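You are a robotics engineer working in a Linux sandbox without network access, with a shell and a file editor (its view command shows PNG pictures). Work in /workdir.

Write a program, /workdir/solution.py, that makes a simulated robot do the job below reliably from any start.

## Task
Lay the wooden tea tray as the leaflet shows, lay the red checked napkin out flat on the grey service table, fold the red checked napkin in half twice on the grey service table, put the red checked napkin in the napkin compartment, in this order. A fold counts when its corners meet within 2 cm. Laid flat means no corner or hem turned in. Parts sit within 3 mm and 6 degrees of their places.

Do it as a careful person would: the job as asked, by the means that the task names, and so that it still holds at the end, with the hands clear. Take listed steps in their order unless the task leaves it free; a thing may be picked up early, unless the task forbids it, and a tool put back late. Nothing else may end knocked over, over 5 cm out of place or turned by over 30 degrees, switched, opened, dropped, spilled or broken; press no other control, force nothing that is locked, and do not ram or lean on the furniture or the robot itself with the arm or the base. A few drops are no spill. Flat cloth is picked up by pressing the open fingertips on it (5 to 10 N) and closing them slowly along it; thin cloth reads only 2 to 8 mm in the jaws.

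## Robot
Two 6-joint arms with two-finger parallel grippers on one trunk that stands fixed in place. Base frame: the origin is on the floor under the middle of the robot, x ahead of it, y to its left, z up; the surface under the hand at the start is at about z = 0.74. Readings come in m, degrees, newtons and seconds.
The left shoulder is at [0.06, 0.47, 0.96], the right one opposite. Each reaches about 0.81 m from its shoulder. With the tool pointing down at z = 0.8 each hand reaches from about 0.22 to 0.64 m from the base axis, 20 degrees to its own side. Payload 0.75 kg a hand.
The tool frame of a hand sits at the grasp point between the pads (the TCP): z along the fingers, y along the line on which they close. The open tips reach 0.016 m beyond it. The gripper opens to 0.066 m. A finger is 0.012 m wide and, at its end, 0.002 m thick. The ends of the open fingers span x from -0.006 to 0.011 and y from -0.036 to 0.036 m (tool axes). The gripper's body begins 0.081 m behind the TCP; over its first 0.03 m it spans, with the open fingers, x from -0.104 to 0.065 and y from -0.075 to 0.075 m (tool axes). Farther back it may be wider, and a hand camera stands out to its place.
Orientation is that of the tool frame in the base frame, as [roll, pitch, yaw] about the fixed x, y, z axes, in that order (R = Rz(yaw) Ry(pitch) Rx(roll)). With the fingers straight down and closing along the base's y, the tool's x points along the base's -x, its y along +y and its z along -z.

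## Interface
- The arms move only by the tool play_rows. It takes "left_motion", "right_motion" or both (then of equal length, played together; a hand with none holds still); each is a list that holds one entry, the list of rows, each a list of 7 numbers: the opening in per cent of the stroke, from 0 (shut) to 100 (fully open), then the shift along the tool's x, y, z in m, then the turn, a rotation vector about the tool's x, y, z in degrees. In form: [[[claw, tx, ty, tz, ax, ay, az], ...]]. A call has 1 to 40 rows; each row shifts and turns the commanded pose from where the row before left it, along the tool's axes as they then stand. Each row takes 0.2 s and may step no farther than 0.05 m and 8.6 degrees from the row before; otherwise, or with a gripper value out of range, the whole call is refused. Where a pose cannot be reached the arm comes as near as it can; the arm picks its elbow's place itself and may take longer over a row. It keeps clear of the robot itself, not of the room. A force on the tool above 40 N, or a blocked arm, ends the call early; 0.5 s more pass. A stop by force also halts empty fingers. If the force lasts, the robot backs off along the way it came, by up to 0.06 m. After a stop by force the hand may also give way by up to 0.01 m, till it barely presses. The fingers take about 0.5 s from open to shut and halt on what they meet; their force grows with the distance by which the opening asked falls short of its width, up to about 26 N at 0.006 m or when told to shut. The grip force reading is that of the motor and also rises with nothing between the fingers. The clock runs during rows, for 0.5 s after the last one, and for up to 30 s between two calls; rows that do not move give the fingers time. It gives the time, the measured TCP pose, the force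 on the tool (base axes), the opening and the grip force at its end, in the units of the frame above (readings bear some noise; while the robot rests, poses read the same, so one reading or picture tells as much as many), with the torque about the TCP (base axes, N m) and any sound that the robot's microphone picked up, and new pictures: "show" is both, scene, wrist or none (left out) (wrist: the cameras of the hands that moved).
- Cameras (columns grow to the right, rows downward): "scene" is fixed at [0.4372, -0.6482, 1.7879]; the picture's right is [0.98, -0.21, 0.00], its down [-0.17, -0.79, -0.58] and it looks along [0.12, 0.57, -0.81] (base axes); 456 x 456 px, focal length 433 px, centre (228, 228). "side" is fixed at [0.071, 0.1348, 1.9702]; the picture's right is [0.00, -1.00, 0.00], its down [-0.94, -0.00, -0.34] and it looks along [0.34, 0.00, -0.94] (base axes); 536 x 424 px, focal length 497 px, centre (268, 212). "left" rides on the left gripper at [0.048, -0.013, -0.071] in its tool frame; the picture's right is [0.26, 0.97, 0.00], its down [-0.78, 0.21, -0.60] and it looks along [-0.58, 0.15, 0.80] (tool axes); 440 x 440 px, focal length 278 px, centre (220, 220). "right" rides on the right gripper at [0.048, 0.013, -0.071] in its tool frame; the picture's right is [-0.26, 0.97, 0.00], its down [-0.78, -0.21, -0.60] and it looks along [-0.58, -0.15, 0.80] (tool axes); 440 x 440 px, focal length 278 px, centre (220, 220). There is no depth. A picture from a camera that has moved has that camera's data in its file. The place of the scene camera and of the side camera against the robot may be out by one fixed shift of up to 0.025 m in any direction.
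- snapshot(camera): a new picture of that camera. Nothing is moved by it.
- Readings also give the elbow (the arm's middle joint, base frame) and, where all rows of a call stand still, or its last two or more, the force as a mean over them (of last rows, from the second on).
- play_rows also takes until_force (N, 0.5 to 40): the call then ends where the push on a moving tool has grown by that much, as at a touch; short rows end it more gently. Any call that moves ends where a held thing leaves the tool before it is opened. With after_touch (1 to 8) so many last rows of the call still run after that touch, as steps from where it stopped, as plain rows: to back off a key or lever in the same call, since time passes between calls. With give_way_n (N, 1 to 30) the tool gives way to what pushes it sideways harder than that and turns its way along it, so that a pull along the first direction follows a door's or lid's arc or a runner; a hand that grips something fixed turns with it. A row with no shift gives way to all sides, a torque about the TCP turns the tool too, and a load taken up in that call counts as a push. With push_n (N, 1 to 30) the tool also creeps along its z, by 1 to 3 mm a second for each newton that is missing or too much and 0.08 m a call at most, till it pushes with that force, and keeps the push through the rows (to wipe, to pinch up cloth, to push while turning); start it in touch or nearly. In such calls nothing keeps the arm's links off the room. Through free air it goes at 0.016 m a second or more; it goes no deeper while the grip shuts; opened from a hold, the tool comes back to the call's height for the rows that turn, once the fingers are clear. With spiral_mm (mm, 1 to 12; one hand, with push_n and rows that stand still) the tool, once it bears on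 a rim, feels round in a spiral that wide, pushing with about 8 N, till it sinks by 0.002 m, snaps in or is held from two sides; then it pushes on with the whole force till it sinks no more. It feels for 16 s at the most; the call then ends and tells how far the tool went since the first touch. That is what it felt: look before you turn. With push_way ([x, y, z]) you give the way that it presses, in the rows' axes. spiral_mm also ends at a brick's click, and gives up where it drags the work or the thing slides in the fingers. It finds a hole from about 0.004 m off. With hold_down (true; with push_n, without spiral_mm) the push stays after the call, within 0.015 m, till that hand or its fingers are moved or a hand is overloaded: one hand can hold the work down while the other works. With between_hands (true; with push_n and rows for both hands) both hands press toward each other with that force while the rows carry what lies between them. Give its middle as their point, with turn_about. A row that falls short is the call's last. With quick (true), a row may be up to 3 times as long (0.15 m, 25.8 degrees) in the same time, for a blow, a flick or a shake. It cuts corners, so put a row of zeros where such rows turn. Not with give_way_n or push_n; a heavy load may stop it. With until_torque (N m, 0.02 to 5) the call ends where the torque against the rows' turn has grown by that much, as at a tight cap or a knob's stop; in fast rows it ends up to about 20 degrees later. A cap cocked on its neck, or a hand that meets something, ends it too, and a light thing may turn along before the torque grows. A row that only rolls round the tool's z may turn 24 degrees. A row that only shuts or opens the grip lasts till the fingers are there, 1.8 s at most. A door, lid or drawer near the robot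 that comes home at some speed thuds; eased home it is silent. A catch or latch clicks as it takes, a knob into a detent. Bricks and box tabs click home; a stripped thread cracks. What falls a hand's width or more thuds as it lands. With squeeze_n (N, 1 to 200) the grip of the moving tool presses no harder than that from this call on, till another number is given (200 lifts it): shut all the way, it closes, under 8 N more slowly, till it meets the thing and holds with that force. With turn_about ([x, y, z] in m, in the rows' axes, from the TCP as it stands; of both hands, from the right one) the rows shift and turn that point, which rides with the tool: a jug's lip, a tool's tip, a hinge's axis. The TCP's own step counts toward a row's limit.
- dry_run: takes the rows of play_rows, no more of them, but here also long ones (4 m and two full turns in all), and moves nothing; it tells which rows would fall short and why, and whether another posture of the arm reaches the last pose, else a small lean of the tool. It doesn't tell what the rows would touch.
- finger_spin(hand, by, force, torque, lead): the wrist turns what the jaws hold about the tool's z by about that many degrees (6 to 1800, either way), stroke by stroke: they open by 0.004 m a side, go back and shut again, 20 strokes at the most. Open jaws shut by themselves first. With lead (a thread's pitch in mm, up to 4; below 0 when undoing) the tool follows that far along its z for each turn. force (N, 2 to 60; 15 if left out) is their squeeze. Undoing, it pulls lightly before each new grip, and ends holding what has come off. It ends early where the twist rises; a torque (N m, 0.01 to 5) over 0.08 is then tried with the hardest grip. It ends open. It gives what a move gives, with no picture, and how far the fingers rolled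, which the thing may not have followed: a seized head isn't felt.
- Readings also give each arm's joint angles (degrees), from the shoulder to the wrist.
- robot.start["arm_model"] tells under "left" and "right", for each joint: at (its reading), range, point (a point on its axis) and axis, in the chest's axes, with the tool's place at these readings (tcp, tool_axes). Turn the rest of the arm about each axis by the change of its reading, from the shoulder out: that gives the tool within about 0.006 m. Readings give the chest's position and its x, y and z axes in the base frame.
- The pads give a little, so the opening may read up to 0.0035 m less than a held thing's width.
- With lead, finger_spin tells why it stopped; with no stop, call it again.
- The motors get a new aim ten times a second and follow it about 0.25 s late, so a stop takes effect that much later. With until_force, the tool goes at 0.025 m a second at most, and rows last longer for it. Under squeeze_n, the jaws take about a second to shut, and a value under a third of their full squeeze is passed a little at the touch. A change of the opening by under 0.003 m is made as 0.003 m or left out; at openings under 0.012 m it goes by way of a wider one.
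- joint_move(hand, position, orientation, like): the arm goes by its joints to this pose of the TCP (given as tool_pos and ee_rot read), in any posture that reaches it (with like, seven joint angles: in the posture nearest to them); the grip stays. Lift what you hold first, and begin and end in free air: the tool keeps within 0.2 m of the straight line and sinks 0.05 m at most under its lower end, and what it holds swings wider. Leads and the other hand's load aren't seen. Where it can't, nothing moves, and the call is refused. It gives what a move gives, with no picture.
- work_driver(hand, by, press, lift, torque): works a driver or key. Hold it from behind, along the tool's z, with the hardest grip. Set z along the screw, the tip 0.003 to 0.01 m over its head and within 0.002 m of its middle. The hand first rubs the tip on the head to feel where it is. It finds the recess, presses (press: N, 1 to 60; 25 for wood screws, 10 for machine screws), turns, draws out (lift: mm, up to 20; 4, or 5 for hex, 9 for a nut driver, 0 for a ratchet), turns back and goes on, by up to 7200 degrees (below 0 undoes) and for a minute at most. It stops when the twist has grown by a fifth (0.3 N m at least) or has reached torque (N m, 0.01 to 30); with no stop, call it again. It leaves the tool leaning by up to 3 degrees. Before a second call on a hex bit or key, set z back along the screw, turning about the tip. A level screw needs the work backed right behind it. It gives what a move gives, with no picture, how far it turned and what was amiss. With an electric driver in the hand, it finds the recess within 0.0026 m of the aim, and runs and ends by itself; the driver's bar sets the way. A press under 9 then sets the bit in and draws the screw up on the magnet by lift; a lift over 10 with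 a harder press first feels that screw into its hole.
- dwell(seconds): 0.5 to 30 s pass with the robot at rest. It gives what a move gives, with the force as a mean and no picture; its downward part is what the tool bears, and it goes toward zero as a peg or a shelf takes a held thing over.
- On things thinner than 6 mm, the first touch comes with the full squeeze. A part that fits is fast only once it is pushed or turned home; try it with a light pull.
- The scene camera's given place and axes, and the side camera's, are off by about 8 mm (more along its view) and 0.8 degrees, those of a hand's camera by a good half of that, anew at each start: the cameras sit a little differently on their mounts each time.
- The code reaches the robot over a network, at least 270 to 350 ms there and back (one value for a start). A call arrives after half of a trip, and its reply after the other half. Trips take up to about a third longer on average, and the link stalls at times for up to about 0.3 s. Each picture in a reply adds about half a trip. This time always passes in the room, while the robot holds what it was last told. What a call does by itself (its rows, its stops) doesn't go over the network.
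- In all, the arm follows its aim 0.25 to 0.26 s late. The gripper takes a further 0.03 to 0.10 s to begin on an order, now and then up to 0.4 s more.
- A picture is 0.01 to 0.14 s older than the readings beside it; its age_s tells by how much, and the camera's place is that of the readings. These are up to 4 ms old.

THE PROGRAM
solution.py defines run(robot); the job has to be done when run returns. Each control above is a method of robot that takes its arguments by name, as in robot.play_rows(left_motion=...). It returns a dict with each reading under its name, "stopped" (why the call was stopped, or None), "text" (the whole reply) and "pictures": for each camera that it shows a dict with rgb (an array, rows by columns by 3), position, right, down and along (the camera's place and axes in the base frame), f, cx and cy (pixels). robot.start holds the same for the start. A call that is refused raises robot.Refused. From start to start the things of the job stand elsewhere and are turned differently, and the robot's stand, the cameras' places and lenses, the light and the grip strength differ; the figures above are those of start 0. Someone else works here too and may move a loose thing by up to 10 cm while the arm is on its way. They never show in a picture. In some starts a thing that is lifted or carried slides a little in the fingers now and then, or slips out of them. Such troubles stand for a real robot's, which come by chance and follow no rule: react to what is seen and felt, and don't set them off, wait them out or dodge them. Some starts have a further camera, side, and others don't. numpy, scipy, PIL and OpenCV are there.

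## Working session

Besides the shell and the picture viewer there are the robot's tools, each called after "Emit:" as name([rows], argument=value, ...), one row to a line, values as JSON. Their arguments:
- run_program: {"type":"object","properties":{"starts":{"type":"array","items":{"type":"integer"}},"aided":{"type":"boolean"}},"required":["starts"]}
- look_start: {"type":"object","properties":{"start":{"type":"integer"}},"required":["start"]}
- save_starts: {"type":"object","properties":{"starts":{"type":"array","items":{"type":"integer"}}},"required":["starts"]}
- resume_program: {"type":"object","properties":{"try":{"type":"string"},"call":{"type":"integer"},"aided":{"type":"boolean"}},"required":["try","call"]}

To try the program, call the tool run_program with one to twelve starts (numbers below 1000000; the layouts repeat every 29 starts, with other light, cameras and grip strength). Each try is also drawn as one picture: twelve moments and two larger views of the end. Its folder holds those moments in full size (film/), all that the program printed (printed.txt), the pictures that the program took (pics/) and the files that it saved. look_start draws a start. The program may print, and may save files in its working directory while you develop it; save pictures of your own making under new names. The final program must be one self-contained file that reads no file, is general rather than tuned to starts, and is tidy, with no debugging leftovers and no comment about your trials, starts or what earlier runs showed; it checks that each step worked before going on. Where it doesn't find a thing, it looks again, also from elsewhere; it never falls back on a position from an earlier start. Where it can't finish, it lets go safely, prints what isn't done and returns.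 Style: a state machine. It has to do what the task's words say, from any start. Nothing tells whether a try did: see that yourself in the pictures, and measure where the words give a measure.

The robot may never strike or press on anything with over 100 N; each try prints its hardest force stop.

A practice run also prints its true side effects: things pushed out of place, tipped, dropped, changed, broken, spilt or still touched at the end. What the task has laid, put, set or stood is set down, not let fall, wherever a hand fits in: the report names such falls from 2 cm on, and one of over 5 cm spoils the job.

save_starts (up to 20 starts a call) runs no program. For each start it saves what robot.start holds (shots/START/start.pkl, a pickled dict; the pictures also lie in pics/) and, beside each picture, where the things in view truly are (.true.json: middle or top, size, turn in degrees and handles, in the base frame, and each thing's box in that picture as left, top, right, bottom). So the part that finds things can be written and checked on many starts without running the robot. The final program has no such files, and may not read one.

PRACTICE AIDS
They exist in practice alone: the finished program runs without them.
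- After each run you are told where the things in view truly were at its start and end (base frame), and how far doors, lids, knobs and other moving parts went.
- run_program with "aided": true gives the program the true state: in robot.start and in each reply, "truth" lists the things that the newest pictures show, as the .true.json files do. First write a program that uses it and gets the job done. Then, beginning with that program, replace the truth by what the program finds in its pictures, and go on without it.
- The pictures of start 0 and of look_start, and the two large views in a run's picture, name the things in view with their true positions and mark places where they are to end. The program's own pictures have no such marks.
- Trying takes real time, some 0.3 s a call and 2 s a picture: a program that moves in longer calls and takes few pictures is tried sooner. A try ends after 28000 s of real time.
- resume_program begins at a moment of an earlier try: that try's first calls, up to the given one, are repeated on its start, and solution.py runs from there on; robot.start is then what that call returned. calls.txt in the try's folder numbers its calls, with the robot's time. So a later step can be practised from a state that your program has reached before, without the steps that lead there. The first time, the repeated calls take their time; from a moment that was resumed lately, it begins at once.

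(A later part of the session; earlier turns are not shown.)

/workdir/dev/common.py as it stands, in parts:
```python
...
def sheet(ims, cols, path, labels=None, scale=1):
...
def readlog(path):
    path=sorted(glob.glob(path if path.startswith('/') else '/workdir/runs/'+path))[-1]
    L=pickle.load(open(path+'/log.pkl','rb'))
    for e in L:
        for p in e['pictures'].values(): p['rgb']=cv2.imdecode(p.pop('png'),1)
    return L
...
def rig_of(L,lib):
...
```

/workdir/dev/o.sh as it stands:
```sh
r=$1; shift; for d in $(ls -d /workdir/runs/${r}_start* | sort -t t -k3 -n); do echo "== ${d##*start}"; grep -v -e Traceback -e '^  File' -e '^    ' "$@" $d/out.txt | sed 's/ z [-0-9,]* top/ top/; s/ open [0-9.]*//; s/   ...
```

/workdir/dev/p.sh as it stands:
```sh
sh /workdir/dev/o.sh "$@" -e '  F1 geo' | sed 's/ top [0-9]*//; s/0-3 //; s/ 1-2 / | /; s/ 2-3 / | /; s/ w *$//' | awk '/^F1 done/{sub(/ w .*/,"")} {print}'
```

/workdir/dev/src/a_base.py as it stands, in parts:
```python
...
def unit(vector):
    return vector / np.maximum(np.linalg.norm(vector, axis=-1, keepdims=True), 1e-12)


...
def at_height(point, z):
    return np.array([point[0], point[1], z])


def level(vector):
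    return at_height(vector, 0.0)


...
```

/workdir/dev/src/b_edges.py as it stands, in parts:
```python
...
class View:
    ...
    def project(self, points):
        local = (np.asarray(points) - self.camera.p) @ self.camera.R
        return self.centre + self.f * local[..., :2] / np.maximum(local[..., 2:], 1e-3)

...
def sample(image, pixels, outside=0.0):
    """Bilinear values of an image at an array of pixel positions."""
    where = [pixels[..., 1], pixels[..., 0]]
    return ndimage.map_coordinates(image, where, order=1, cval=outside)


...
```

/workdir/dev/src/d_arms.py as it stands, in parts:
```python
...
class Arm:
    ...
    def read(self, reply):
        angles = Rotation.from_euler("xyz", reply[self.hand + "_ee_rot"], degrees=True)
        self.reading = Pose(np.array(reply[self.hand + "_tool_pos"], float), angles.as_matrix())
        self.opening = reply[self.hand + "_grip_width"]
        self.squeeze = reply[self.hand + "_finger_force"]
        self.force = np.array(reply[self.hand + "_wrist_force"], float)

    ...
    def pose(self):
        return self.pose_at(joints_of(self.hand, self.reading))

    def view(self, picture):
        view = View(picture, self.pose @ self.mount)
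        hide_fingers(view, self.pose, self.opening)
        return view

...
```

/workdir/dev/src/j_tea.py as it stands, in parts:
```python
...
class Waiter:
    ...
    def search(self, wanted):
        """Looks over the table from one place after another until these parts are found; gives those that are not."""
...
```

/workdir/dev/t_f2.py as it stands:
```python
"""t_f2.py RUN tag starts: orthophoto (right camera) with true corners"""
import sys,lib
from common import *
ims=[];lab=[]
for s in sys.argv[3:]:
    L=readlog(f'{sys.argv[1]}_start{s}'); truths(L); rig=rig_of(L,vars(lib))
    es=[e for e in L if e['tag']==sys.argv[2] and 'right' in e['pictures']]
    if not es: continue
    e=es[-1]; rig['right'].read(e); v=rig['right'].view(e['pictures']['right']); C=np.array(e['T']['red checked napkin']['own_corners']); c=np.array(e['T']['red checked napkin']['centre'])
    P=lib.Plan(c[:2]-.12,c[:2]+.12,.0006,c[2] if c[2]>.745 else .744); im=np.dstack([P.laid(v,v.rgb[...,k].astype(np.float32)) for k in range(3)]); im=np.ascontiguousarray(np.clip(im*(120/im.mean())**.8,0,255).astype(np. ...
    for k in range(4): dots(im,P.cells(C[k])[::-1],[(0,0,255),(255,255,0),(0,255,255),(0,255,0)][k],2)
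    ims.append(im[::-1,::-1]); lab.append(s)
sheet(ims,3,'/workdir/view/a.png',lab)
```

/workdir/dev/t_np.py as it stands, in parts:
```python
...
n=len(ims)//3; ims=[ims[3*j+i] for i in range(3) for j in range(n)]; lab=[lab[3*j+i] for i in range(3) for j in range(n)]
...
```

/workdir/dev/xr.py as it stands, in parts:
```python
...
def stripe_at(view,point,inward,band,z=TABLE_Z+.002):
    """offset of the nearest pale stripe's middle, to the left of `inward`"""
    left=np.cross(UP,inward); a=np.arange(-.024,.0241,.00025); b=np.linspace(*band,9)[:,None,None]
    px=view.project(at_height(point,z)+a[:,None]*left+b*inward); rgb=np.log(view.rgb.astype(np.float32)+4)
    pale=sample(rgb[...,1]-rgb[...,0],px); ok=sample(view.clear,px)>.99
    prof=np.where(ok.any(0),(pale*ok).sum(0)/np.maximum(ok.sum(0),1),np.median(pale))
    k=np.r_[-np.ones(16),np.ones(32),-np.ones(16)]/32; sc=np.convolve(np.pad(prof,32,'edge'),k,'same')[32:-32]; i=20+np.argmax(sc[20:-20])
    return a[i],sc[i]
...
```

Emit:
run_program(starts=[8,9,15,17,21,25,37,38,44,46,50,54], aided=true)

```text
start 8: the program ran to its end; ended at 142 s after 66 calls; force stops 0; side effects: none; picture: runs/032_start8/film.png
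truly, at the start (base frame, m): small steel teapot middle [0.56, 0.443, 0.78], turned 32.0 degrees; tea infuser middle [0.292, 0.388, 0.764], turned -69.0 degrees; teapot lid middle [0.387, 0.442, 0.755], turned -68.0 degrees; clay cup middle [0.42, 0.318, 0.771], turned -158.0 degrees; red checked napkin middle [0.433, 0.08, 0.741], its own corners [[0.254, 0.235, 0.741], [0.279, -0.087, 0.741], [0.601, -0.069, 0.744], [0.576, 0.253, 0.741]], 100% lying open; grey service table top [0.52, 0.04, 0.74], turned -90.0 degrees; napkin compartment top [0.319, -0.305, 0.746], turned -90.0 degrees; wooden tea tray middle [0.388, -0.305, 0.753], turned -90.0 degrees
truly, at the end (base frame, m): small steel teapot middle [0.56, 0.443, 0.78], turned 32.0 degrees; tea infuser middle [0.292, 0.388, 0.764], turned -69.0 degrees; teapot lid middle [0.387, 0.442, 0.755], turned -68.0 degrees; clay cup middle [0.42, 0.318, 0.771], turned -158.0 degrees; red checked napkin middle [0.337, -0.281, 0.755], its own corners [[0.38, -0.146, 0.753], [0.381, -0.155, 0.786], [0.229, -0.248, 0.747], [0.24, -0.238, 0.747]], 34% lying open; grey service table top [0.52, 0.04, 0.74], turned -90.0 degrees; napkin compartment top [0.319, -0.305, 0.746], turned -90.0 degrees; wooden tea tray middle [0.388, -0.305, 0.753], turned -90.0 degrees
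  in box 19,25 t 269 | real 495

start 9: the program ran to its end; ended at 136 s after 60 calls; force stops 0; side effects: none; picture: runs/032_start9/film.png
truly, at the start (base frame, m): small steel teapot middle [0.533, 0.534, 0.78], turned -125.0 degrees; tea infuser middle [0.425, 0.307, 0.764], turned 35.0 degrees; teapot lid middle [0.285, 0.337, 0.755], turned 0.0 degrees; clay cup middle [0.36, 0.516, 0.771], turned 153.0 degrees; red checked napkin middle [0.439, 0.065, 0.74], its own corners [[0.236, 0.186, 0.741], [0.317, -0.126, 0.741], [0.631, -0.052, 0.741], [0.55, 0.261, 0.741]], 100% lying open; grey service table top [0.57, 0.09, 0.74], turned -90.0 degrees; napkin compartment top [0.369, -0.255, 0.746], turned -90.0 degrees; wooden tea tray middle [0.438, -0.255, 0.753], turned -90.0 degrees
truly, at the end (base frame, m): small steel teapot middle [0.533, 0.534, 0.78], turned -125.0 degrees; tea infuser middle [0.425, 0.307, 0.764], turned 35.0 degrees; teapot lid middle [0.285, 0.337, 0.755], turned 0.0 degrees; clay cup middle [0.36, 0.516, 0.771], turned 153.0 degrees; red checked napkin middle [0.387, -0.222, 0.755], its own corners [[0.425, -0.087, 0.741], [0.476, -0.108, 0.762], [0.283, -0.184, 0.748], [0.278, -0.181, 0.747]], 35% lying open; grey service table top [0.57, 0.09, 0.74], turned -90.0 degrees; napkin compartment top [0.369, -0.255, 0.746], turned -90.0 degrees; wooden tea tray middle [0.438, -0.255, 0.753], turned -90.0 degrees
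  in box 19,32 t 268 | real 445

start 15: the program ran to its end; ended at 90 s after 44 calls; force stops 0; side effects: bt napkin is still touched; picture: runs/032_start15/film.png
truly, at the start (base frame, m): small steel teapot middle [0.591, 0.38, 0.78], turned -140.0 degrees; tea infuser middle [0.345, 0.328, 0.764], turned -103.0 degrees; teapot lid middle [0.457, 0.404, 0.755], turned -177.0 degrees; clay cup middle [0.439, 0.546, 0.771], turned 44.0 degrees; red checked napkin middle [0.467, 0.069, 0.74], its own corners [[0.267, 0.196, 0.741], [0.339, -0.119, 0.741], [0.655, -0.053, 0.746], [0.583, 0.262, 0.741]], 100% lying open; grey service table top [0.57, 0.09, 0.74], turned -90.0 degrees; napkin compartment top [0.369, -0.255, 0.746], turned -90.0 degrees; wooden tea tray middle [0.438, -0.255, 0.753], turned -90.0 degrees
truly, at the end (base frame, m): small steel teapot middle [0.591, 0.38, 0.78], turned -140.0 degrees; tea infuser middle [0.345, 0.328, 0.764], turned -103.0 degrees; teapot lid middle [0.457, 0.404, 0.755], turned -177.0 degrees; clay cup middle [0.439, 0.546, 0.771], turned 44.0 degrees; red checked napkin middle [0.415, -0.012, 0.748], its own corners [[0.312, 0.049, 0.741], [0.417, -0.112, 0.741], [0.413, -0.102, 0.742], [0.587, 0.036, 0.741]], 49% lying open; grey service table top [0.57, 0.09, 0.74], turned -90.0 degrees; napkin compartment top [0.369, -0.255, 0.746], turned -90.0 degrees; wooden tea tray middle [0.438, -0.255, 0.753], turned -90.0 degrees; tea tray leaflet middle [0.745, -0.227, 0.873], turned -87.0 degrees
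Traceback (most recent call last):
  File "/workdir/dev/harness.py", line 27, in run
    try: fn(r)
         ~~^^^
  File "solution.py", line 10, in run
    span=s.pinch2b(.05,crease,loose); end,way=s.swing(span,180,(.32 if tight else .335,.07),.002)
  File "/workdir/dev/xw.py", line 32, in pinch2b
    if min(rig[h].opening for h in HANDS)<.0007: raise Trouble('no pinch')
                                                 ^^^^^^^^^^^^^^^^^^^^^^^^^
lib.Trouble: no pinch
lib.Trouble: no pinch | real 274

start 17: the program ran to its end; ended at 126 s after 57 calls; force stops 0; side effects: none; picture: runs/032_start17/film.png
truly, at the start (base frame, m): small steel teapot middle [0.604, 0.325, 0.78], turned -82.0 degrees; tea infuser middle [0.387, 0.353, 0.764], turned -89.0 degrees; teapot lid middle [0.368, 0.518, 0.755], turned 15.0 degrees; clay cup middle [0.497, 0.596, 0.771], turned 27.0 degrees; red checked napkin middle [0.412, 0.103, 0.74], its own corners [[0.209, 0.225, 0.74], [0.289, -0.088, 0.741], [0.604, -0.014, 0.741], [0.523, 0.299, 0.741]], 100% lying open; grey service table top [0.57, 0.09, 0.74], turned -90.0 degrees; napkin compartment top [0.369, -0.255, 0.746], turned -90.0 degrees; wooden tea tray middle [0.438, -0.255, 0.753], turned -90.0 degrees
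truly, at the end (base frame, m): small steel teapot middle [0.604, 0.325, 0.78], turned -82.0 degrees; tea infuser middle [0.387, 0.353, 0.764], turned -89.0 degrees; teapot lid middle [0.368, 0.518, 0.755], turned 15.0 degrees; clay cup middle [0.497, 0.596, 0.771], turned 27.0 degrees; red checked napkin middle [0.379, -0.229, 0.757], its own corners [[0.387, -0.12, 0.741], [0.399, -0.103, 0.75], [0.28, -0.201, 0.747], [0.29, -0.2, 0.747]], 32% lying open; grey service table top [0.57, 0.09, 0.74], turned -90.0 degrees; napkin compartment top [0.369, -0.255, 0.746], turned -90.0 degrees; wooden tea tray middle [0.438, -0.255, 0.753], turned -90.0 degrees
  in box 9,25 t 268 | real 407

start 21: the program ran to its end; ended at 129 s after 55 calls; force stops 0; side effects: none; picture: runs/032_start21/film.png
truly, at the start (base frame, m): small steel teapot middle [0.552, 0.508, 0.78], turned -7.0 degrees; tea infuser middle [0.471, 0.34, 0.764], turned 47.0 degrees; teapot lid middle [0.632, 0.29, 0.755], turned 68.0 degrees; clay cup middle [0.289, 0.48, 0.771], turned 123.0 degrees; red checked napkin middle [0.453, 0.127, 0.74], its own corners [[0.279, 0.287, 0.741], [0.294, -0.035, 0.741], [0.617, -0.027, 0.741], [0.602, 0.296, 0.741]], 100% lying open; grey service table top [0.57, 0.09, 0.74], turned -90.0 degrees; napkin compartment top [0.369, -0.255, 0.746], turned -90.0 degrees; wooden tea tray middle [0.438, -0.255, 0.753], turned -90.0 degrees
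truly, at the end (base frame, m): small steel teapot middle [0.552, 0.508, 0.78], turned -7.0 degrees; tea infuser middle [0.471, 0.34, 0.764], turned 47.0 degrees; teapot lid middle [0.632, 0.29, 0.755], turned 68.0 degrees; clay cup middle [0.289, 0.48, 0.771], turned 123.0 degrees; red checked napkin middle [0.387, -0.222, 0.758], its own corners [[0.441, -0.132, 0.742], [0.442, -0.101, 0.749], [0.282, -0.187, 0.748], [0.269, -0.187, 0.747]], 36% lying open; grey service table top [0.57, 0.09, 0.74], turned -90.0 degrees; napkin compartment top [0.369, -0.255, 0.746], turned -90.0 degrees; wooden tea tray middle [0.438, -0.255, 0.753], turned -90.0 degrees
  in box 17,35 t 268 | real 396

start 25: the program ran to its end; ended at 133 s after 54 calls; force stops 0; side effects: none; picture: runs/032_start25/film.png
truly, at the start (base frame, m): small steel teapot middle [0.621, 0.435, 0.78], turned 65.0 degrees; tea infuser middle [0.486, 0.322, 0.764], turned 172.0 degrees; teapot lid middle [0.316, 0.312, 0.755], turned 99.0 degrees; clay cup middle [0.493, 0.578, 0.771], turned -99.0 degrees; red checked napkin middle [0.468, 0.088, 0.74], its own corners [[0.337, 0.285, 0.741], [0.276, -0.033, 0.741], [0.592, -0.1, 0.741], [0.653, 0.217, 0.741]], 100% lying open; grey service table top [0.57, 0.09, 0.74], turned -90.0 degrees; napkin compartment top [0.369, -0.255, 0.746], turned -90.0 degrees; wooden tea tray middle [0.438, -0.255, 0.753], turned -90.0 degrees
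truly, at the end (base frame, m): small steel teapot middle [0.621, 0.435, 0.78], turned 65.0 degrees; tea infuser middle [0.486, 0.322, 0.764], turned 172.0 degrees; teapot lid middle [0.316, 0.312, 0.755], turned 99.0 degrees; clay cup middle [0.493, 0.578, 0.771], turned -99.0 degrees; red checked napkin middle [0.384, -0.253, 0.756], its own corners [[0.439, -0.111, 0.766], [0.473, -0.137, 0.777], [0.272, -0.227, 0.748], [0.269, -0.22, 0.747]], 33% lying open; grey service table top [0.57, 0.09, 0.74], turned -90.0 degrees; napkin compartment top [0.369, -0.255, 0.746], turned -90.0 degrees; wooden tea tray middle [0.438, -0.255, 0.753], turned -90.0 degrees
  in box 16,6 t 268 | real 448

start 37: the program ran to its end; ended at 133 s after 57 calls; force stops 0; side effects: none; picture: runs/032_start37/film.png
truly, at the start (base frame, m): small steel teapot middle [0.56, 0.443, 0.78], turned 32.0 degrees; tea infuser middle [0.292, 0.388, 0.764], turned -69.0 degrees; teapot lid middle [0.387, 0.442, 0.755], turned -68.0 degrees; clay cup middle [0.42, 0.318, 0.771], turned -158.0 degrees; red checked napkin middle [0.433, 0.08, 0.741], its own corners [[0.254, 0.235, 0.741], [0.279, -0.087, 0.741], [0.601, -0.069, 0.744], [0.576, 0.253, 0.741]], 100% lying open; grey service table top [0.52, 0.04, 0.74], turned -90.0 degrees; napkin compartment top [0.319, -0.305, 0.746], turned -90.0 degrees; wooden tea tray middle [0.388, -0.305, 0.753], turned -90.0 degrees
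truly, at the end (base frame, m): small steel teapot middle [0.56, 0.443, 0.78], turned 32.0 degrees; tea infuser middle [0.292, 0.388, 0.764], turned -69.0 degrees; teapot lid middle [0.387, 0.442, 0.755], turned -68.0 degrees; clay cup middle [0.42, 0.318, 0.771], turned -158.0 degrees; red checked napkin middle [0.319, -0.306, 0.749], its own corners [[0.244, -0.218, 0.747], [0.26, -0.219, 0.748], [0.249, -0.234, 0.749], [0.234, -0.234, 0.747]], 28% lying open; grey service table top [0.52, 0.04, 0.74], turned -90.0 degrees; napkin compartment top [0.319, -0.305, 0.746], turned -90.0 degrees; wooden tea tray middle [0.388, -0.305, 0.753], turned -90.0 degrees
  in box 0,-1 t 269 | real 462

start 38: the program ran to its end; ended at 130 s after 57 calls; force stops 0; side effects: none; picture: runs/032_start38/film.png
truly, at the start (base frame, m): small steel teapot middle [0.533, 0.534, 0.78], turned -125.0 degrees; tea infuser middle [0.425, 0.307, 0.764], turned 35.0 degrees; teapot lid middle [0.285, 0.337, 0.755], turned 0.0 degrees; clay cup middle [0.36, 0.516, 0.771], turned 153.0 degrees; red checked napkin middle [0.439, 0.065, 0.74], its own corners [[0.236, 0.186, 0.741], [0.317, -0.126, 0.741], [0.631, -0.052, 0.741], [0.55, 0.261, 0.741]], 100% lying open; grey service table top [0.57, 0.09, 0.74], turned -90.0 degrees; napkin compartment top [0.369, -0.255, 0.746], turned -90.0 degrees; wooden tea tray middle [0.438, -0.255, 0.753], turned -90.0 degrees
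truly, at the end (base frame, m): small steel teapot middle [0.533, 0.534, 0.78], turned -125.0 degrees; tea infuser middle [0.425, 0.307, 0.764], turned 35.0 degrees; teapot lid middle [0.285, 0.337, 0.755], turned 0.0 degrees; clay cup middle [0.36, 0.516, 0.771], turned 153.0 degrees; red checked napkin middle [0.394, -0.227, 0.754], its own corners [[0.466, -0.095, 0.741], [0.464, -0.127, 0.791], [0.285, -0.189, 0.748], [0.28, -0.186, 0.747]], 34% lying open; grey service table top [0.57, 0.09, 0.74], turned -90.0 degrees; napkin compartment top [0.369, -0.255, 0.746], turned -90.0 degrees; wooden tea tray middle [0.438, -0.255, 0.753], turned -90.0 degrees
  in box 24,28 t 268 | real 402

start 44: the program ran to its end; ended at 138 s after 60 calls; force stops 0; side effects: none; picture: runs/032_start44/film.png
truly, at the start (base frame, m): small steel teapot middle [0.591, 0.38, 0.78], turned -140.0 degrees; tea infuser middle [0.345, 0.328, 0.764], turned -103.0 degrees; teapot lid middle [0.457, 0.404, 0.755], turned -177.0 degrees; clay cup middle [0.439, 0.546, 0.771], turned 44.0 degrees; red checked napkin middle [0.467, 0.069, 0.74], its own corners [[0.267, 0.196, 0.741], [0.339, -0.119, 0.741], [0.655, -0.053, 0.746], [0.583, 0.262, 0.741]], 100% lying open; grey service table top [0.57, 0.09, 0.74], turned -90.0 degrees; napkin compartment top [0.369, -0.255, 0.746], turned -90.0 degrees; wooden tea tray middle [0.438, -0.255, 0.753], turned -90.0 degrees
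truly, at the end (base frame, m): small steel teapot middle [0.591, 0.38, 0.78], turned -140.0 degrees; tea infuser middle [0.345, 0.328, 0.764], turned -103.0 degrees; teapot lid middle [0.457, 0.404, 0.755], turned -177.0 degrees; clay cup middle [0.439, 0.546, 0.771], turned 44.0 degrees; red checked napkin middle [0.378, -0.264, 0.753], its own corners [[0.409, -0.139, 0.77], [0.424, -0.141, 0.757], [0.269, -0.23, 0.767], [0.269, -0.239, 0.763]], 32% lying open; grey service table top [0.57, 0.09, 0.74], turned -90.0 degrees; napkin compartment top [0.369, -0.255, 0.746], turned -90.0 degrees; wooden tea tray middle [0.438, -0.255, 0.753], turned -90.0 degrees; tea tray leaflet middle [0.745, -0.227, 0.873], turned -87.0 degrees
  in box 9,-7 t 268 | real 474

start 46: the program ran to its end; ended at 140 s after 54 calls; force stops 0; side effects: none; picture: runs/032_start46/film.png
truly, at the start (base frame, m): small steel teapot middle [0.604, 0.325, 0.78], turned -82.0 degrees; tea infuser middle [0.387, 0.353, 0.764], turned -89.0 degrees; teapot lid middle [0.368, 0.518, 0.755], turned 15.0 degrees; clay cup middle [0.497, 0.596, 0.771], turned 27.0 degrees; red checked napkin middle [0.412, 0.103, 0.74], its own corners [[0.209, 0.225, 0.74], [0.289, -0.088, 0.741], [0.604, -0.014, 0.741], [0.523, 0.299, 0.741]], 100% lying open; grey service table top [0.57, 0.09, 0.74], turned -90.0 degrees; napkin compartment top [0.369, -0.255, 0.746], turned -90.0 degrees; wooden tea tray middle [0.438, -0.255, 0.753], turned -90.0 degrees
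truly, at the end (base frame, m): small steel teapot middle [0.604, 0.325, 0.78], turned -82.0 degrees; tea infuser middle [0.387, 0.353, 0.764], turned -89.0 degrees; teapot lid middle [0.368, 0.518, 0.755], turned 15.0 degrees; clay cup middle [0.497, 0.596, 0.771], turned 27.0 degrees; red checked napkin middle [0.37, -0.259, 0.75], its own corners [[0.288, -0.176, 0.747], [0.323, -0.174, 0.748], [0.296, -0.187, 0.749], [0.284, -0.186, 0.747]], 29% lying open; grey service table top [0.57, 0.09, 0.74], turned -90.0 degrees; napkin compartment top [0.369, -0.255, 0.746], turned -90.0 degrees; wooden tea tray middle [0.438, -0.255, 0.753], turned -90.0 degrees
  in box -1,-6 t 268 | real 459

start 50: the program ran to its end; ended at 139 s after 65 calls; force stops 0; side effects: none; picture: runs/032_start50/film.png
truly, at the start (base frame, m): small steel teapot middle [0.552, 0.508, 0.78], turned -7.0 degrees; tea infuser middle [0.471, 0.34, 0.764], turned 47.0 degrees; teapot lid middle [0.632, 0.29, 0.755], turned 68.0 degrees; clay cup middle [0.289, 0.48, 0.771], turned 123.0 degrees; red checked napkin middle [0.453, 0.127, 0.74], its own corners [[0.279, 0.287, 0.741], [0.294, -0.035, 0.741], [0.617, -0.027, 0.741], [0.602, 0.296, 0.741]], 100% lying open; grey service table top [0.57, 0.09, 0.74], turned -90.0 degrees; napkin compartment top [0.369, -0.255, 0.746], turned -90.0 degrees; wooden tea tray middle [0.438, -0.255, 0.753], turned -90.0 degrees; tea tray leaflet middle [0.768, 0.002, 0.873], turned -86.0 degrees
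truly, at the end (base frame, m): small steel teapot middle [0.552, 0.508, 0.78], turned -7.0 degrees; tea infuser middle [0.471, 0.34, 0.764], turned 47.0 degrees; teapot lid middle [0.632, 0.29, 0.755], turned 68.0 degrees; clay cup middle [0.289, 0.48, 0.771], turned 123.0 degrees; red checked napkin middle [0.387, -0.234, 0.755], its own corners [[0.361, -0.121, 0.774], [0.435, -0.106, 0.761], [0.305, -0.18, 0.747], [0.283, -0.181, 0.747]], 38% lying open; grey service table top [0.57, 0.09, 0.74], turned -90.0 degrees; napkin compartment top [0.369, -0.255, 0.746], turned -90.0 degrees; wooden tea tray middle [0.438, -0.255, 0.753], turned -90.0 degrees
  in box 16,23 t 268 | real 452

start 54: the program ran to its end; ended at 121 s after 52 calls; force stops 0; side effects: none; picture: runs/032_start54/film.png
truly, at the start (base frame, m): small steel teapot middle [0.621, 0.435, 0.78], turned 65.0 degrees; tea infuser middle [0.486, 0.322, 0.764], turned 172.0 degrees; teapot lid middle [0.316, 0.312, 0.755], turned 99.0 degrees; clay cup middle [0.493, 0.578, 0.771], turned -99.0 degrees; red checked napkin middle [0.468, 0.088, 0.74], its own corners [[0.337, 0.285, 0.741], [0.276, -0.033, 0.741], [0.592, -0.1, 0.741], [0.653, 0.217, 0.741]], 100% lying open; grey service table top [0.57, 0.09, 0.74], turned -90.0 degrees; napkin compartment top [0.369, -0.255, 0.746], turned -90.0 degrees; wooden tea tray middle [0.438, -0.255, 0.753], turned -90.0 degrees
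truly, at the end (base frame, m): small steel teapot middle [0.621, 0.435, 0.78], turned 65.0 degrees; tea infuser middle [0.486, 0.322, 0.764], turned 172.0 degrees; teapot lid middle [0.316, 0.312, 0.755], turned 99.0 degrees; clay cup middle [0.493, 0.578, 0.771], turned -99.0 degrees; red checked napkin middle [0.417, 0.038, 0.746], its own corners [[0.485, -0.003, 0.741], [0.506, -0.064, 0.78], [0.485, 0.146, 0.742], [0.484, 0.155, 0.741]], 35% lying open; grey service table top [0.57, 0.09, 0.74], turned -90.0 degrees; napkin compartment top [0.369, -0.255, 0.746], turned -90.0 degrees; wooden tea tray middle [0.438, -0.255, 0.753], turned -90.0 degrees
Traceback (most recent call last):
  File "/workdir/dev/harness.py", line 27, in run
    try: fn(r)
         ~~^^^
  File "solution.py", line 12, in run
    s.carry(end,180,pin,pleat=pleat)
    ~~~~~~~^^^^^^^^^^^^^^^^^^^^^^^^^
  File "/workdir/dev/xw.py", line 46, in carry
    if rig[h].opening<.0007: raise Trouble('no hold')
                             ^^^^^^^^^^^^^^^^^^^^^^^^
lib.Trouble: no hold
lib.Trouble: no hold | real 393
```

```bash
cd /workdir/dev; sh p.sh 032 -e ' bal ' | cut -c1-110 | head -130; python3 t_f2.py 032 "F2 off" 8 9 17 37 46 54
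```

```text
== 8
back crease 0.008 loose 0.021 pin 0.014 0
 F1 land 0,-1 0,-1 w 23 20
F1 done -1,7 | -2,6
 edges 14,-1 -153,-9
 F2 strip 0 land 0,4 seen -2,1 along 1,2 shut 0,3 w 43 40 len 137
lay -25,-142 | 55,-190 | 3,28 max 198 Z 8,8,1,1 w 21 27
 ! lay 35 ["right handan: row 4 (row 4: the arm would meet the robot's body; short by 0"]
F2 done -23,-142 | 56,-190 | 3,28 max 198 Z 9,4,1,1
C lift -21,-145 | 61,-190 | -3,26 max 200 Z 7,3,1,1 w 18
C turn -33,-166 | 43,-199 | -4,25 max 204 Z 7,3,1,1 w 18
C done 92,-140 | 93,-152 | -10,11 max 182 Z 13,46,7,7
 in box 19,25 t 269
== 9
back crease 0.017 loose 0.021 pin 0.019 0
 F1 land 1,0 0,1 w 16 24
F1 done -4,6 | -3,6
 edges 13,-1 -153,-7
 F2 strip 0 land -2,3 seen -2,1 along 1,1 shut -2,1 w 24 20 len 126
lay -35,-145 | 40,-234 | 2,-3 max 241 Z 2,1,1,1 w 20 20
F2 done -35,-145 | 41,-235 | 2,-3 max 242 Z 2,1,1,1
C lift -34,-148 | 42,-238 | -3,-3 max 244 Z 1,1,2,1 w 16
C turn -74,-129 | -29,-245 | -4,-2 max 249 Z 1,1,2,1 w 16
C done 94,-147 | 76,-193 | -3,-5 max 212 Z 1,22,8,7
 in box 19,32 t 268
== 15
back crease 0.008 loose 0.028 pin 0.014 1
 F1 land 0,-2 0,-1 w 10 19
F1 done -276,18 | 2,-10
 edges 85,-5 -101,14
 NOLEANS
 F2 strip 0 land 22,4 seen 0,9 along -41,4 shut 22,4 w 19 22 len 107
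lib.Trouble: no pinch
== 17
back crease 0.017 loose 0.028 pin 0.014 0
 F1 land 0,0 0,1 w 22 22
F1 done -9,9 | -4,8
 edges 19,-2 -154,-4
 ! pinch2 11 []
 F2 strip 0 land 3,5 seen 0,2 along -2,1 shut 3,4 w 115 109 len 122
lay 19,-104 | 56,-153 | 9,1 max 165 Z 2,1,1,1 w 22 17
 ! lay 42 ["right handan: row 4 (row 4: the arm would meet the robot's body; short by 0"]
F2 done 21,-105 | 59,-153 | 9,1 max 167 Z 2,1,1,1
C lift 23,-106 | 66,-153 | 3,1 max 167 Z 2,1,2,1 w 17
C turn -4,-113 | 21,-174 | 5,1 max 176 Z 1,1,2,1 w 17
C done 80,-97 | 98,-119 | -1,10 max 154 Z 1,10,7,7
 in box 9,25 t 268
== 21
back crease 0.008 loose 0.021 pin 0.019 0
 F1 land 0,-1 0,-1 w 22 24
F1 done -7,9 | -5,9
 edges 17,-5 -153,-9
 F2 strip 0 land -2,2 seen -1,-1 along 1,2 shut -2,2 w 22 41 len 138
lay 5,-220 | 43,-193 | 5,-14 max 220 Z 6,1,1,1 w 22 22
F2 done 5,-220 | 42,-192 | 6,-14 max 220 Z 6,1,1,1
C lift 14,-224 | 52,-200 | 4,-14 max 225 Z 7,1,2,1 w 16
C turn -88,-198 | -74,-214 | 2,-14 max 240 Z 23,6,2,1 w 16
C done 55,-172 | 86,-160 | 0,-13 max 193 Z 2,9,8,7
 in box 17,35 t 268
== 25
back crease 0.017 loose 0.021 pin 0.014 1
 F1 land 1,-2 2,-2 w 24 21
F1 done -6,10 | -1,9
 edges 13,-8 -153,-11
 F2 strip 0 land 2,4 seen 1,2 along -3,1 shut 1,4 w 36 30 len 124
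lay -20,-192 | 43,-226 | 3,-9 max 241 Z 1,29,2,1 w 18 21
F2 done -20,-192 | 42,-226 | 4,-9 max 241 Z 1,29,2,1
C lift 2,-182 | 46,-235 | -1,-7 max 248 Z 1,33,2,1 w 18
C turn -28,-182 | 3,-243 | -1,-7 max 252 Z 1,32,2,1 w 15
C done 109,-170 | 90,-201 | -7,-3 max 222 Z 26,37,8,7
 in box 16,6 t 268
== 37
back crease 0.008 loose 0.028 pin 0.014 0
 F1 land 0,-1 -2,-1 w 16 19
F1 done -3,7 | -4,6
 edges 17,-4 -149,-7
 F2 strip 0 land 3,2 seen 3,-3 along 0,2 shut 2,2 w 74 38 len 128
lay 17,-9 | -2,-2 | 21,-22 max 31 Z 1,1,2,1 w 26 16
 ! lay 38 ["right handan: row 3 (row 3: the arm would meet the robot's body; short by 0"]
F2 done 17,-9 | -2,-1 | 21,-22 max 30 Z 1,1,2,1
C lift 17,-10 | 10,-6 | 7,-18 max 29 Z 1,2,4,1 w 16
C turn 15,-11 | 11,-9 | 3,-17 max 29 Z 1,2,4,1 w 16
C done 16,-10 | 15,-11 | 0,-15 max 30 Z 7,8,9,7
 in box 0,-1 t 269
== 38
back crease 0.017 loose 0.028 pin 0.019 0
 F1 land 2,0 2,-1 w 16 19
F1 done -7,10 | -2,9
 edges 14,-4 -147,-6
 F2 strip 0 land -3,4 seen 0,4 along 1,0 shut -4,4 w 17 22 len 116
lay -42,-154 | 22,-224 | -1,-5 max 230 Z 1,6,2,1 w 17 20
F2 done -41,-154 | 22,-224 | 0,-5 max 230 Z 1,6,2,1
C lift -33,-157 | 29,-226 | -1,-5 max 233 Z 1,6,2,1 w 17
C turn -77,-140 | -39,-226 | -1,-5 max 234 Z 0,5,2,1 w 16
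C done 91,-186 | 62,-179 | -3,-5 max 207 Z 1,51,8,7
 in box 24,28 t 268
== 44
back crease 0.008 loose 0.021 pin 0.014 1
 F1 land 0,-1 -1,0 w 22 22
F1 done -6,9 | -1,8
 edges 13,-4 -150,-9
 F2 strip 0 land -1,4 seen -2,1 along 1,1 shut 0,3 w 24 25 len 134
lay -16,-161 | 49,-174 | 8,-9 max 192 Z 1,1,1,1 w 19 19
F2 done -17,-161 | 49,-175 | 7,-8 max 191 Z 0,1,1,1
C lift 15,-169 | 76,-178 | 5,-4 max 199 Z 1,4,1,1 w 16
C turn 2,-168 | 69,-183 | 6,-3 max 201 Z 1,1,1,1 w 16
C done 100,-140 | 89,-155 | 9,0 max 183 Z 30,17,27,23
 in box 9,-7 t 268
== 46
back crease 0.017 loose 0.021 pin 0.014 0
 F1 land 2,2 1,3 w 16 23
F1 done -4,3 | -28,3
 edges 24,1 -145,-11
 F2 strip 0 land 1,1 seen 3,0 along 0,2 shut -1,1 w 48 22 len 127
lay 10,-5 | 4,-27 | 8,-14 max 43 Z 1,2,2,1 w 52 15
F2 done 9,-5 | 4,-27 | 7,-14 max 42 Z 1,2,2,1
C lift 9,-5 | 11,-27 | 1,-13 max 42 Z 1,2,2,1 w 16
C turn 9,-5 | 9,-29 | 0,-12 max 42 Z 1,2,2,1 w 17
C done 10,-4 | 13,-27 | -1,-12 max 41 Z 7,8,9,7
 in box -1,-6 t 268
== 50
back crease 0.008 loose 0.028 pin 0.019 0
 F1 land -1,-1 -2,-1 w 18 18
F1 done -5,7 | -8,6
 edges 16,-3 -152,-9
 ! pinch2 10 []
 F2 strip 0 land -2,0 seen -1,-1 along -1,2 shut -3,1 w 20 40 len 125
lay 71,-119 | 53,-175 | 20,-30 max 218 Z 1,1,1,1 w 20 16
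F2 done 70,-119 | 53,-174 | 19,-30 max 216 Z 1,1,1,1
C lift 69,-114 | 56,-175 | 14,-27 max 214 Z 1,1,1,1 w 16
```

View /workdir/view/a.png

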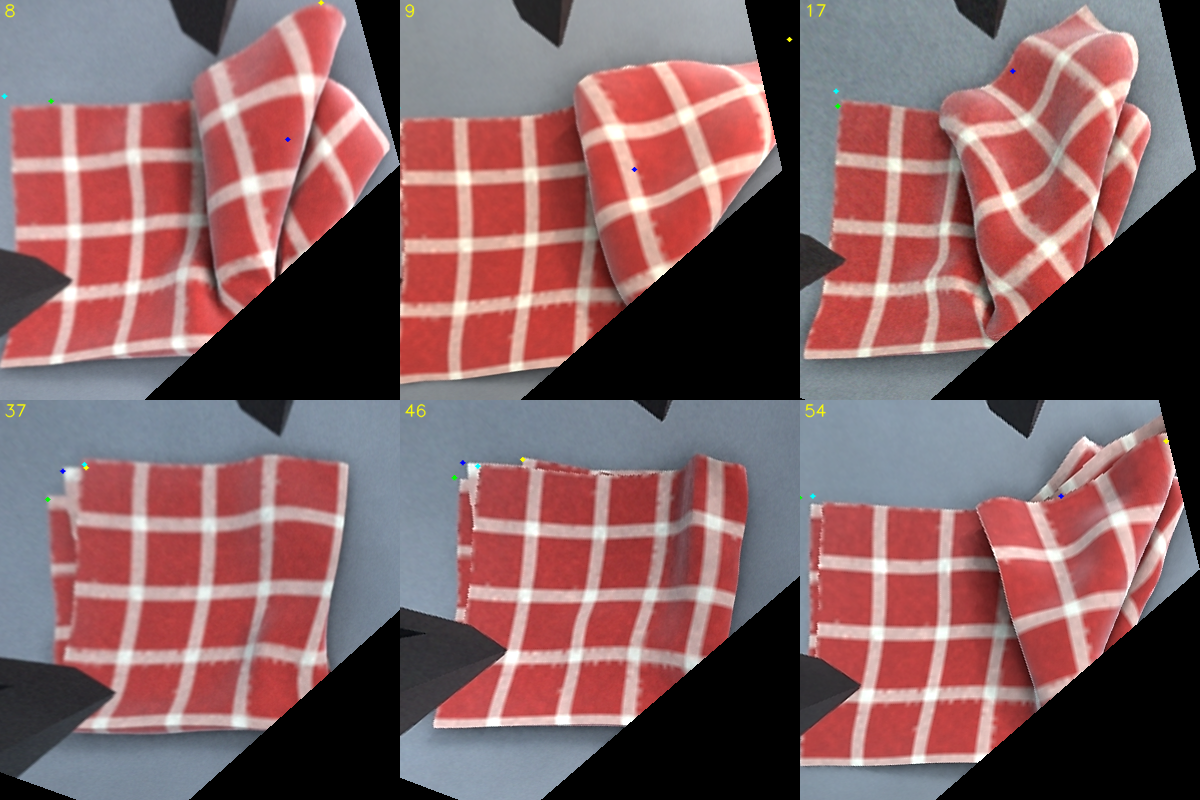

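```bash
cd /workdir/dev; cat t_np.py; cat > t_far.py <<'E'
"""far pinch: orthophoto around the pressed fingers, labelled with the resulting skew"""
import sys,lib,re,glob
from common import *
def sample_of(run,s,hand):
    txt=open(f'../runs/{run}_start{s}/out.txt').read()
    m=re.search(r'\n(?:lay\S*|F2 done) +0-3 (\S+) +1-2 (\S+) +2-3 (\S+)',txt); f=re.search(r'F2 strip.* w (\d+) (\d+)',txt)
    if not m or not f: return
    L=readlog(f'{run}_start{s}'); rig=rig_of(L,vars(lib))
    es=[e for e in L if e['tag']=='pinch2' and list(e['pictures'])==[hand]]
    if not es: return
    e=es[-1]; k=[i for i,x in enumerate(L) if x is e][0]; last=[x for x in L[:k+1] if hand+'_tool_pos' in x][-1]
    a=rig[hand]; a.read(last); v=a.view(e['pictures'][hand]); return a,v,[np.array(eval(g)) for g in m.groups()],tuple(map(int,f.groups()))
if __name__=='__main__':
    hand=sys.argv[1]; S=[]
    for run in sys.argv[2:]:
        for s in [8,9,15,17,21,25,37,38,44,46,50,54]:
            r=sample_of(run,s,hand)
            if r: S.append((r[2][2][1],run,s,r))
    ims=[];lab=[]
    for u,run,s,(a,v,E,w) in sorted(S,key=lambda t:t[0]):
        p=lib.at_height(a.pose(lib.toe(a.pose.R)),.742); n=lib.unit(lib.level(a.pose.R[:,1])); n=n*np.sign(n[1]); e=np.cross(n,lib.UP)
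        P=p-np.arange(-.03,.05,.0005)[:,None,None]*e*(1 if hand=='left' else -1)-np.arange(-.06,.06,.0005)[None,:,None]*n; px=v.project(P)
        im=np.dstack([lib.sample(v.rgb[...,k].astype(np.float32),px) for k in range(3)]); im=np.ascontiguousarray(np.clip(im*(110/v.rgb.mean())**.8,0,255).astype(np.uint8)); im[::3,120]=(0,255,0); im[60,::3]=(0,255,0)
        ims.append(im); lab.append(f'{run[1:]}/{s} u{u} w{w[hand=="right"]}')
    sheet(ims,6,'/workdir/view/a.png',lab)
E
python3 t_far.py left 027 029 030 031
```

```text
import sys
from common import *
ims=[];lab=[]
for s in sys.argv[3:]:
    L=readlog(f'{sys.argv[1]}_start{s}'); h=sys.argv[2]
    es=[e for e in L if e['tag']=='pinch2' and h in e['pictures']][-3:]
    for e in es:
        im,T=crop(e['pictures'][h]['rgb'],np.array([220,215]),150,1); ims.append(np.clip(im*(110/im.mean())**.8,0,255).astype(np.uint8)); lab.append('%s w%d'%(s,e[h+'_grip_width']*1e4))
n=len(ims)//3; ims=[ims[3*j+i] for i in range(3) for j in range(n)]; lab=[lab[3*j+i] for i in range(3) for j in range(n)]
sheet(ims,n,'/workdir/view/a.png',lab)
```

View /workdir/view/a.png

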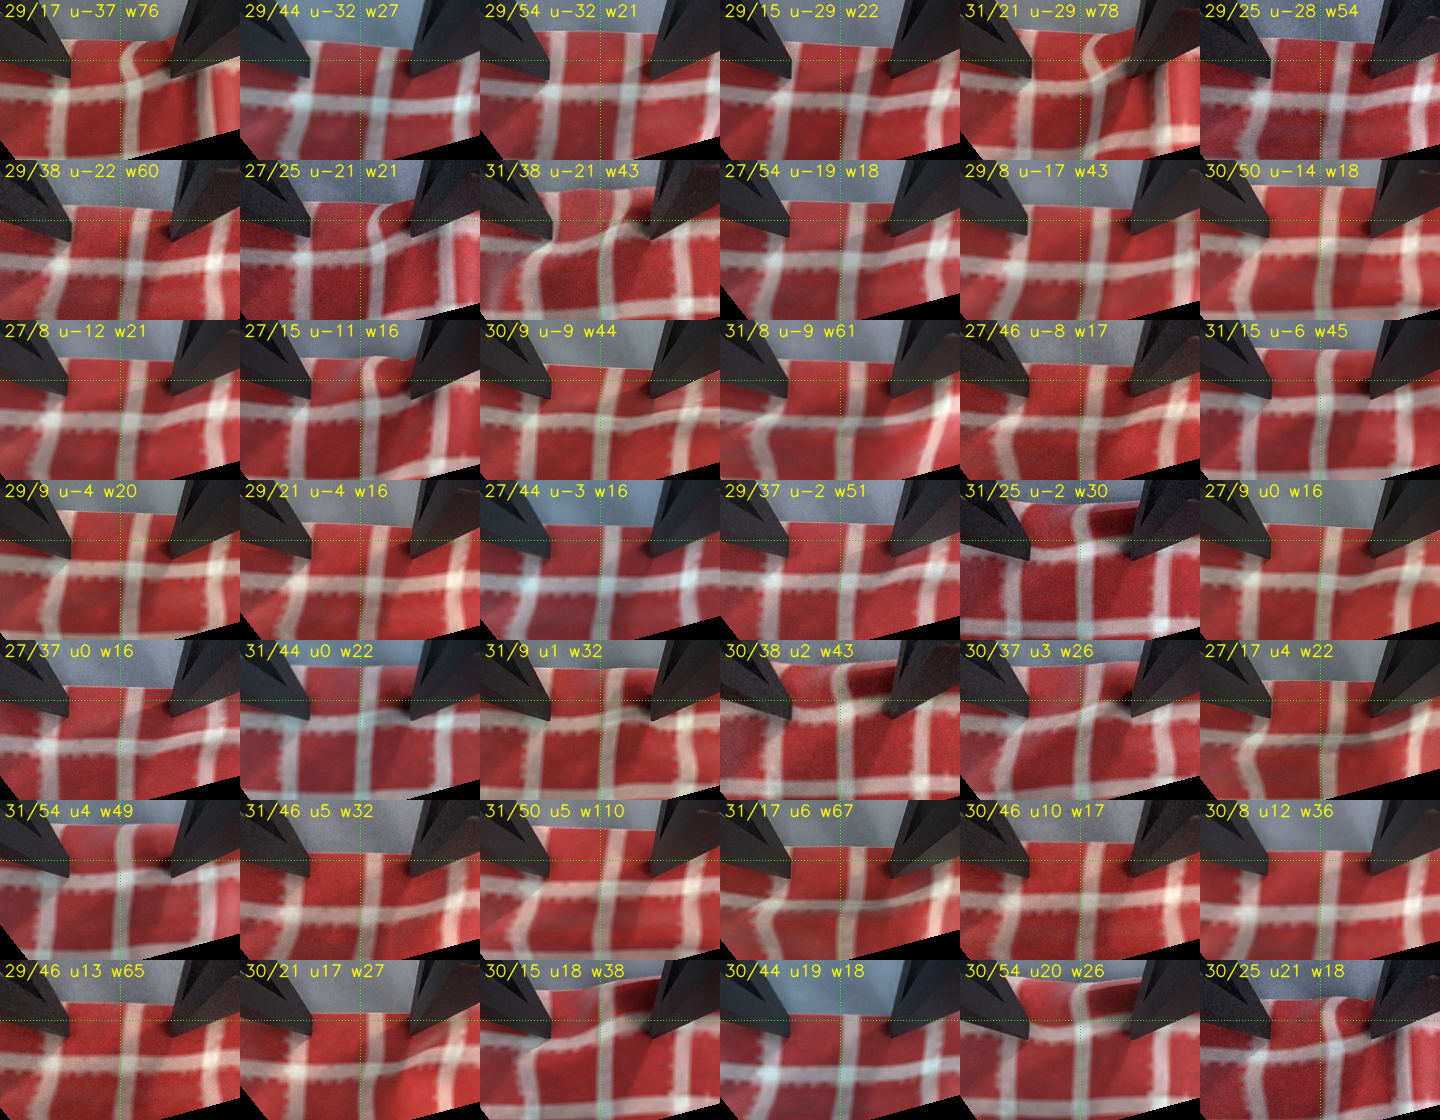

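```bash
cd /workdir/dev; cat > t_reg.py <<'E'
import sys,lib,re,pickle,os
from common import *
from t_far import sample_of
import xr
rows=[]
for run in sys.argv[1:]:
    for s in [8,9,15,17,21,25,37,38,44,46,50,54]:
        out=[]
        for hand in lib.HANDS:
            r=sample_of(run,s,hand)
            if not r: break
            a,v,E,w=r; p=a.pose(lib.toe(a.pose.R)); n=lib.unit(lib.level(a.pose.R[:,1])); n=n*np.sign(n[1]); e=np.cross(n,lib.UP)*(-1 if hand=='left' else 1)
            for band in ((.0,.008),(.022,.034),(.036,.048)) if hand=='left' else ((.012,.024),):
                d,q=xr.stripe_at(v,p,e,band,p[2]+.001); out.append(-(d*np.cross(lib.UP,e)+.004*n)@n*1000)
        else:
            rows.append([int(run),s,*out,*w,*np.concatenate(E)]); print('%s/%-2d'%(run,s),np.round(out,1),w,*E)
pickle.dump(np.array(rows),open('/tmp/reg.pkl','wb'))
R=np.array(rows); ok=np.abs(R[:,8:]).max(1)<40
for k in (2,3,4):
    A=np.c_[np.ones(ok.sum()),R[ok][:,[k,5]]]; c=np.linalg.lstsq(A,R[ok,13],rcond=None)[0]; print(k,c,np.std(A@c-R[ok,13]),np.std(R[ok,13]))
E
python3 t_reg.py 027 029 031; sed -n 1,14p ../runs/030_start44/out.txt | cut -c1-120
```

```text
027/8  [  4.8   0.5  -0.7 -23. ] (21, 40) [ -8 -20] [-5 -1] [  4 -12]
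027/9  [  1.8  -1.7  -2.7 -22.3] (16, 36) [  2 -14] [1 0] [23  0]
027/15 [ 0.8  1.   0.  15. ] (16, 26) [-9 -8] [ 4 13] [  2 -11]
027/17 [  5.    0.3   0.3 -23. ] (22, 34) [ -5 -11] [-1 -7] [3 4]
027/25 [  3.    4.8   3.8 -23. ] (21, 24) [-16  -7] [ 5 19] [ 11 -21]
027/37 [  2.8  -1.2  -1.2 -23. ] (16, 26) [ -6 -11] [-1 -6] [4 0]
027/44 [ 1.8 -1.2 -3.2 15. ] (16, 33) [ 1 -9] [1 2] [17 -3]
027/46 [  4.    0.   -0.5 -22.8] (17, 23) [  1 -17] [ 4 -2] [ 6 -8]
027/54 [  4.3   0.5  -0.7 -23. ] (18, 26) [ -6 -20] [-1 -3] [  2 -19]
029/8  [ 6.5  3.8  1.5 -1. ] (43, 44) [ 9 -9] [-7  1] [ 17 -17]
029/9  [4.5 1.5 0.5 0.5] (20, 36) [ -7 -13] [-4  1] [ 2 -4]
029/15 [ 8.8  3.3  1.3 -2.5] (22, 35) [ -5 -10] [-5 -5] [  5 -29]
029/17 [ 0.   1.8  1.3 -0.5] (76, 36) [-11 -15] [-7 11] [  7 -37]
029/21 [5.  2.  0.  0.2] (16, 43) [ -6 -15] [ 0 -8] [ 4 -4]
029/25 [ 7.5  3.3  1.5 -0.5] (54, 48) [ -4 -16] [-6 -4] [  8 -28]
029/37 [ 3.3 -0.5 -1.2 -1.3] (51, 42) [-10 -15] [ -5 -10] [ 2 -2]
029/38 [ 5.5  2.   0.3 -2.8] (60, 52) [ -8 -20] [-11  -3] [  7 -22]
029/44 [ 9.   4.8  3.3 -1.5] (27, 32) [ -4 -11] [-15 -10] [  6 -32]
029/46 [ 2.  -0.5 -2.  -0.3] (65, 19) [-20 -23] [18  2] [-2 13]
029/54 [12.   9.   7.5  4.7] (21, 34) [-7 -7] [-3  2] [  3 -32]
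031/8  [ 4.8 -1.  -1.5  1.5] (61, 36) [ -8 -10] [-4  4] [ 3 -9]
031/9  [ 2.3 -0.5 -1.2 -1.3] (32, 40) [-18 -20] [-2 13] [2 1]
031/15 [-1.5 -4.  -5.  -2. ] (45, 22) [-4 -7] [-3  8] [ 7 -6]
031/17 [ 4.8 -0.2 -1.2 -0.3] (67, 39) [-6 -7] [ 2 -9] [-1  6]
031/21 [2.  4.5 1.8 4.5] (78, 19) [-27  43] [ 0 23] [ 21 -29]
031/25 [-2.  -1.7 -1.5 -1. ] (30, 30) [-9 -8] [-4  8] [ 2 -2]
031/38 [ 2.8 -1.5 -1.   1. ] (43, 37) [-9 -6] [-4  0] [  4 -21]
031/44 [ 0.  -2.  -2.7 -2.8] (22, 36) [-4 -3] [-3  4] [3 0]
031/46 [ 3.   1.  -1.  -1.5] (32, 46) [ -8 -16] [-2 -4] [1 5]
031/50 [ 2.3 -1.5 -3.   1.7] (110, 106) [-7 -3] [-2  0] [3 5]
031/54 [-1.5 -3.  -3.7 -4.3] (49, 49) [-9 -7] [-4 -2] [0 4]
2 [-1.921 -2.202 -0.082] 11.19797821367195 13.17695800335655
3 [-7.344 -3.391 -0.014] 9.63469663122935 13.17695800335655
4 [-11.478  -3.833  -0.081] 9.35956945841379 13.17695800335655
far 0.004 shift (0, 0)
  bal l -0.01 -0.09 T -0.46 0.17 -0.17 r 0.38 0.24 T -0.26 0.37 -0.03
  F1 land 0,-1 0,-1 w 21 22
F1 done   0-3 -5,6    1-2 -2,5    z 1,2,1,1 top 15 open 0.53 w 221 223 t44
  bal l 0.31 0.26 T -0.25 0.35 -0.27 r 0.40 0.17 T -0.33 0.26 -0.11
  F2 strip 16 land -1,2 seen 1,-1 along 1,0 shut -4,1 w 18 37 len 141
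hang      0-3 3,-10   1-2 0,12    2-3 33,-1   max 37 Z 8,16,8,8 top 169 w 18 33
base      0-3 -15,-28 1-2 -3,10   2-3 4,-15   max 32 Z 1,3,1,1 top 35 w 18 33
base      0-3 -11,-31 1-2 -5,8    2-3 4,-9    max 33 Z 1,3,1,1 top 26 w 18 33
tilt+     0-3 -12,-14 1-2 -2,11   2-3 -1,1    max 28 Z 1,3,2,1 top 26 w 18 32
tilt-     0-3 -29,-27 1-2 -8,5    2-3 2,6     max 45 Z 1,3,1,1 top 24 w 18 32
Lroll     0-3 -86,-12 1-2 -120,-27 2-3 -69,36  max 189 Z 1,2,9,1 top 49 w 18 16
drift     0-3 7,119   1-2 -101,-48 2-3 -13,36  max 178 Z 7,1,2,1 top 54 w 18 16
lean      0-3 5,152   1-2 -101,-57 2-3 -10,30  max 213 Z 1,1,3,1 top 50 w 18 16
```

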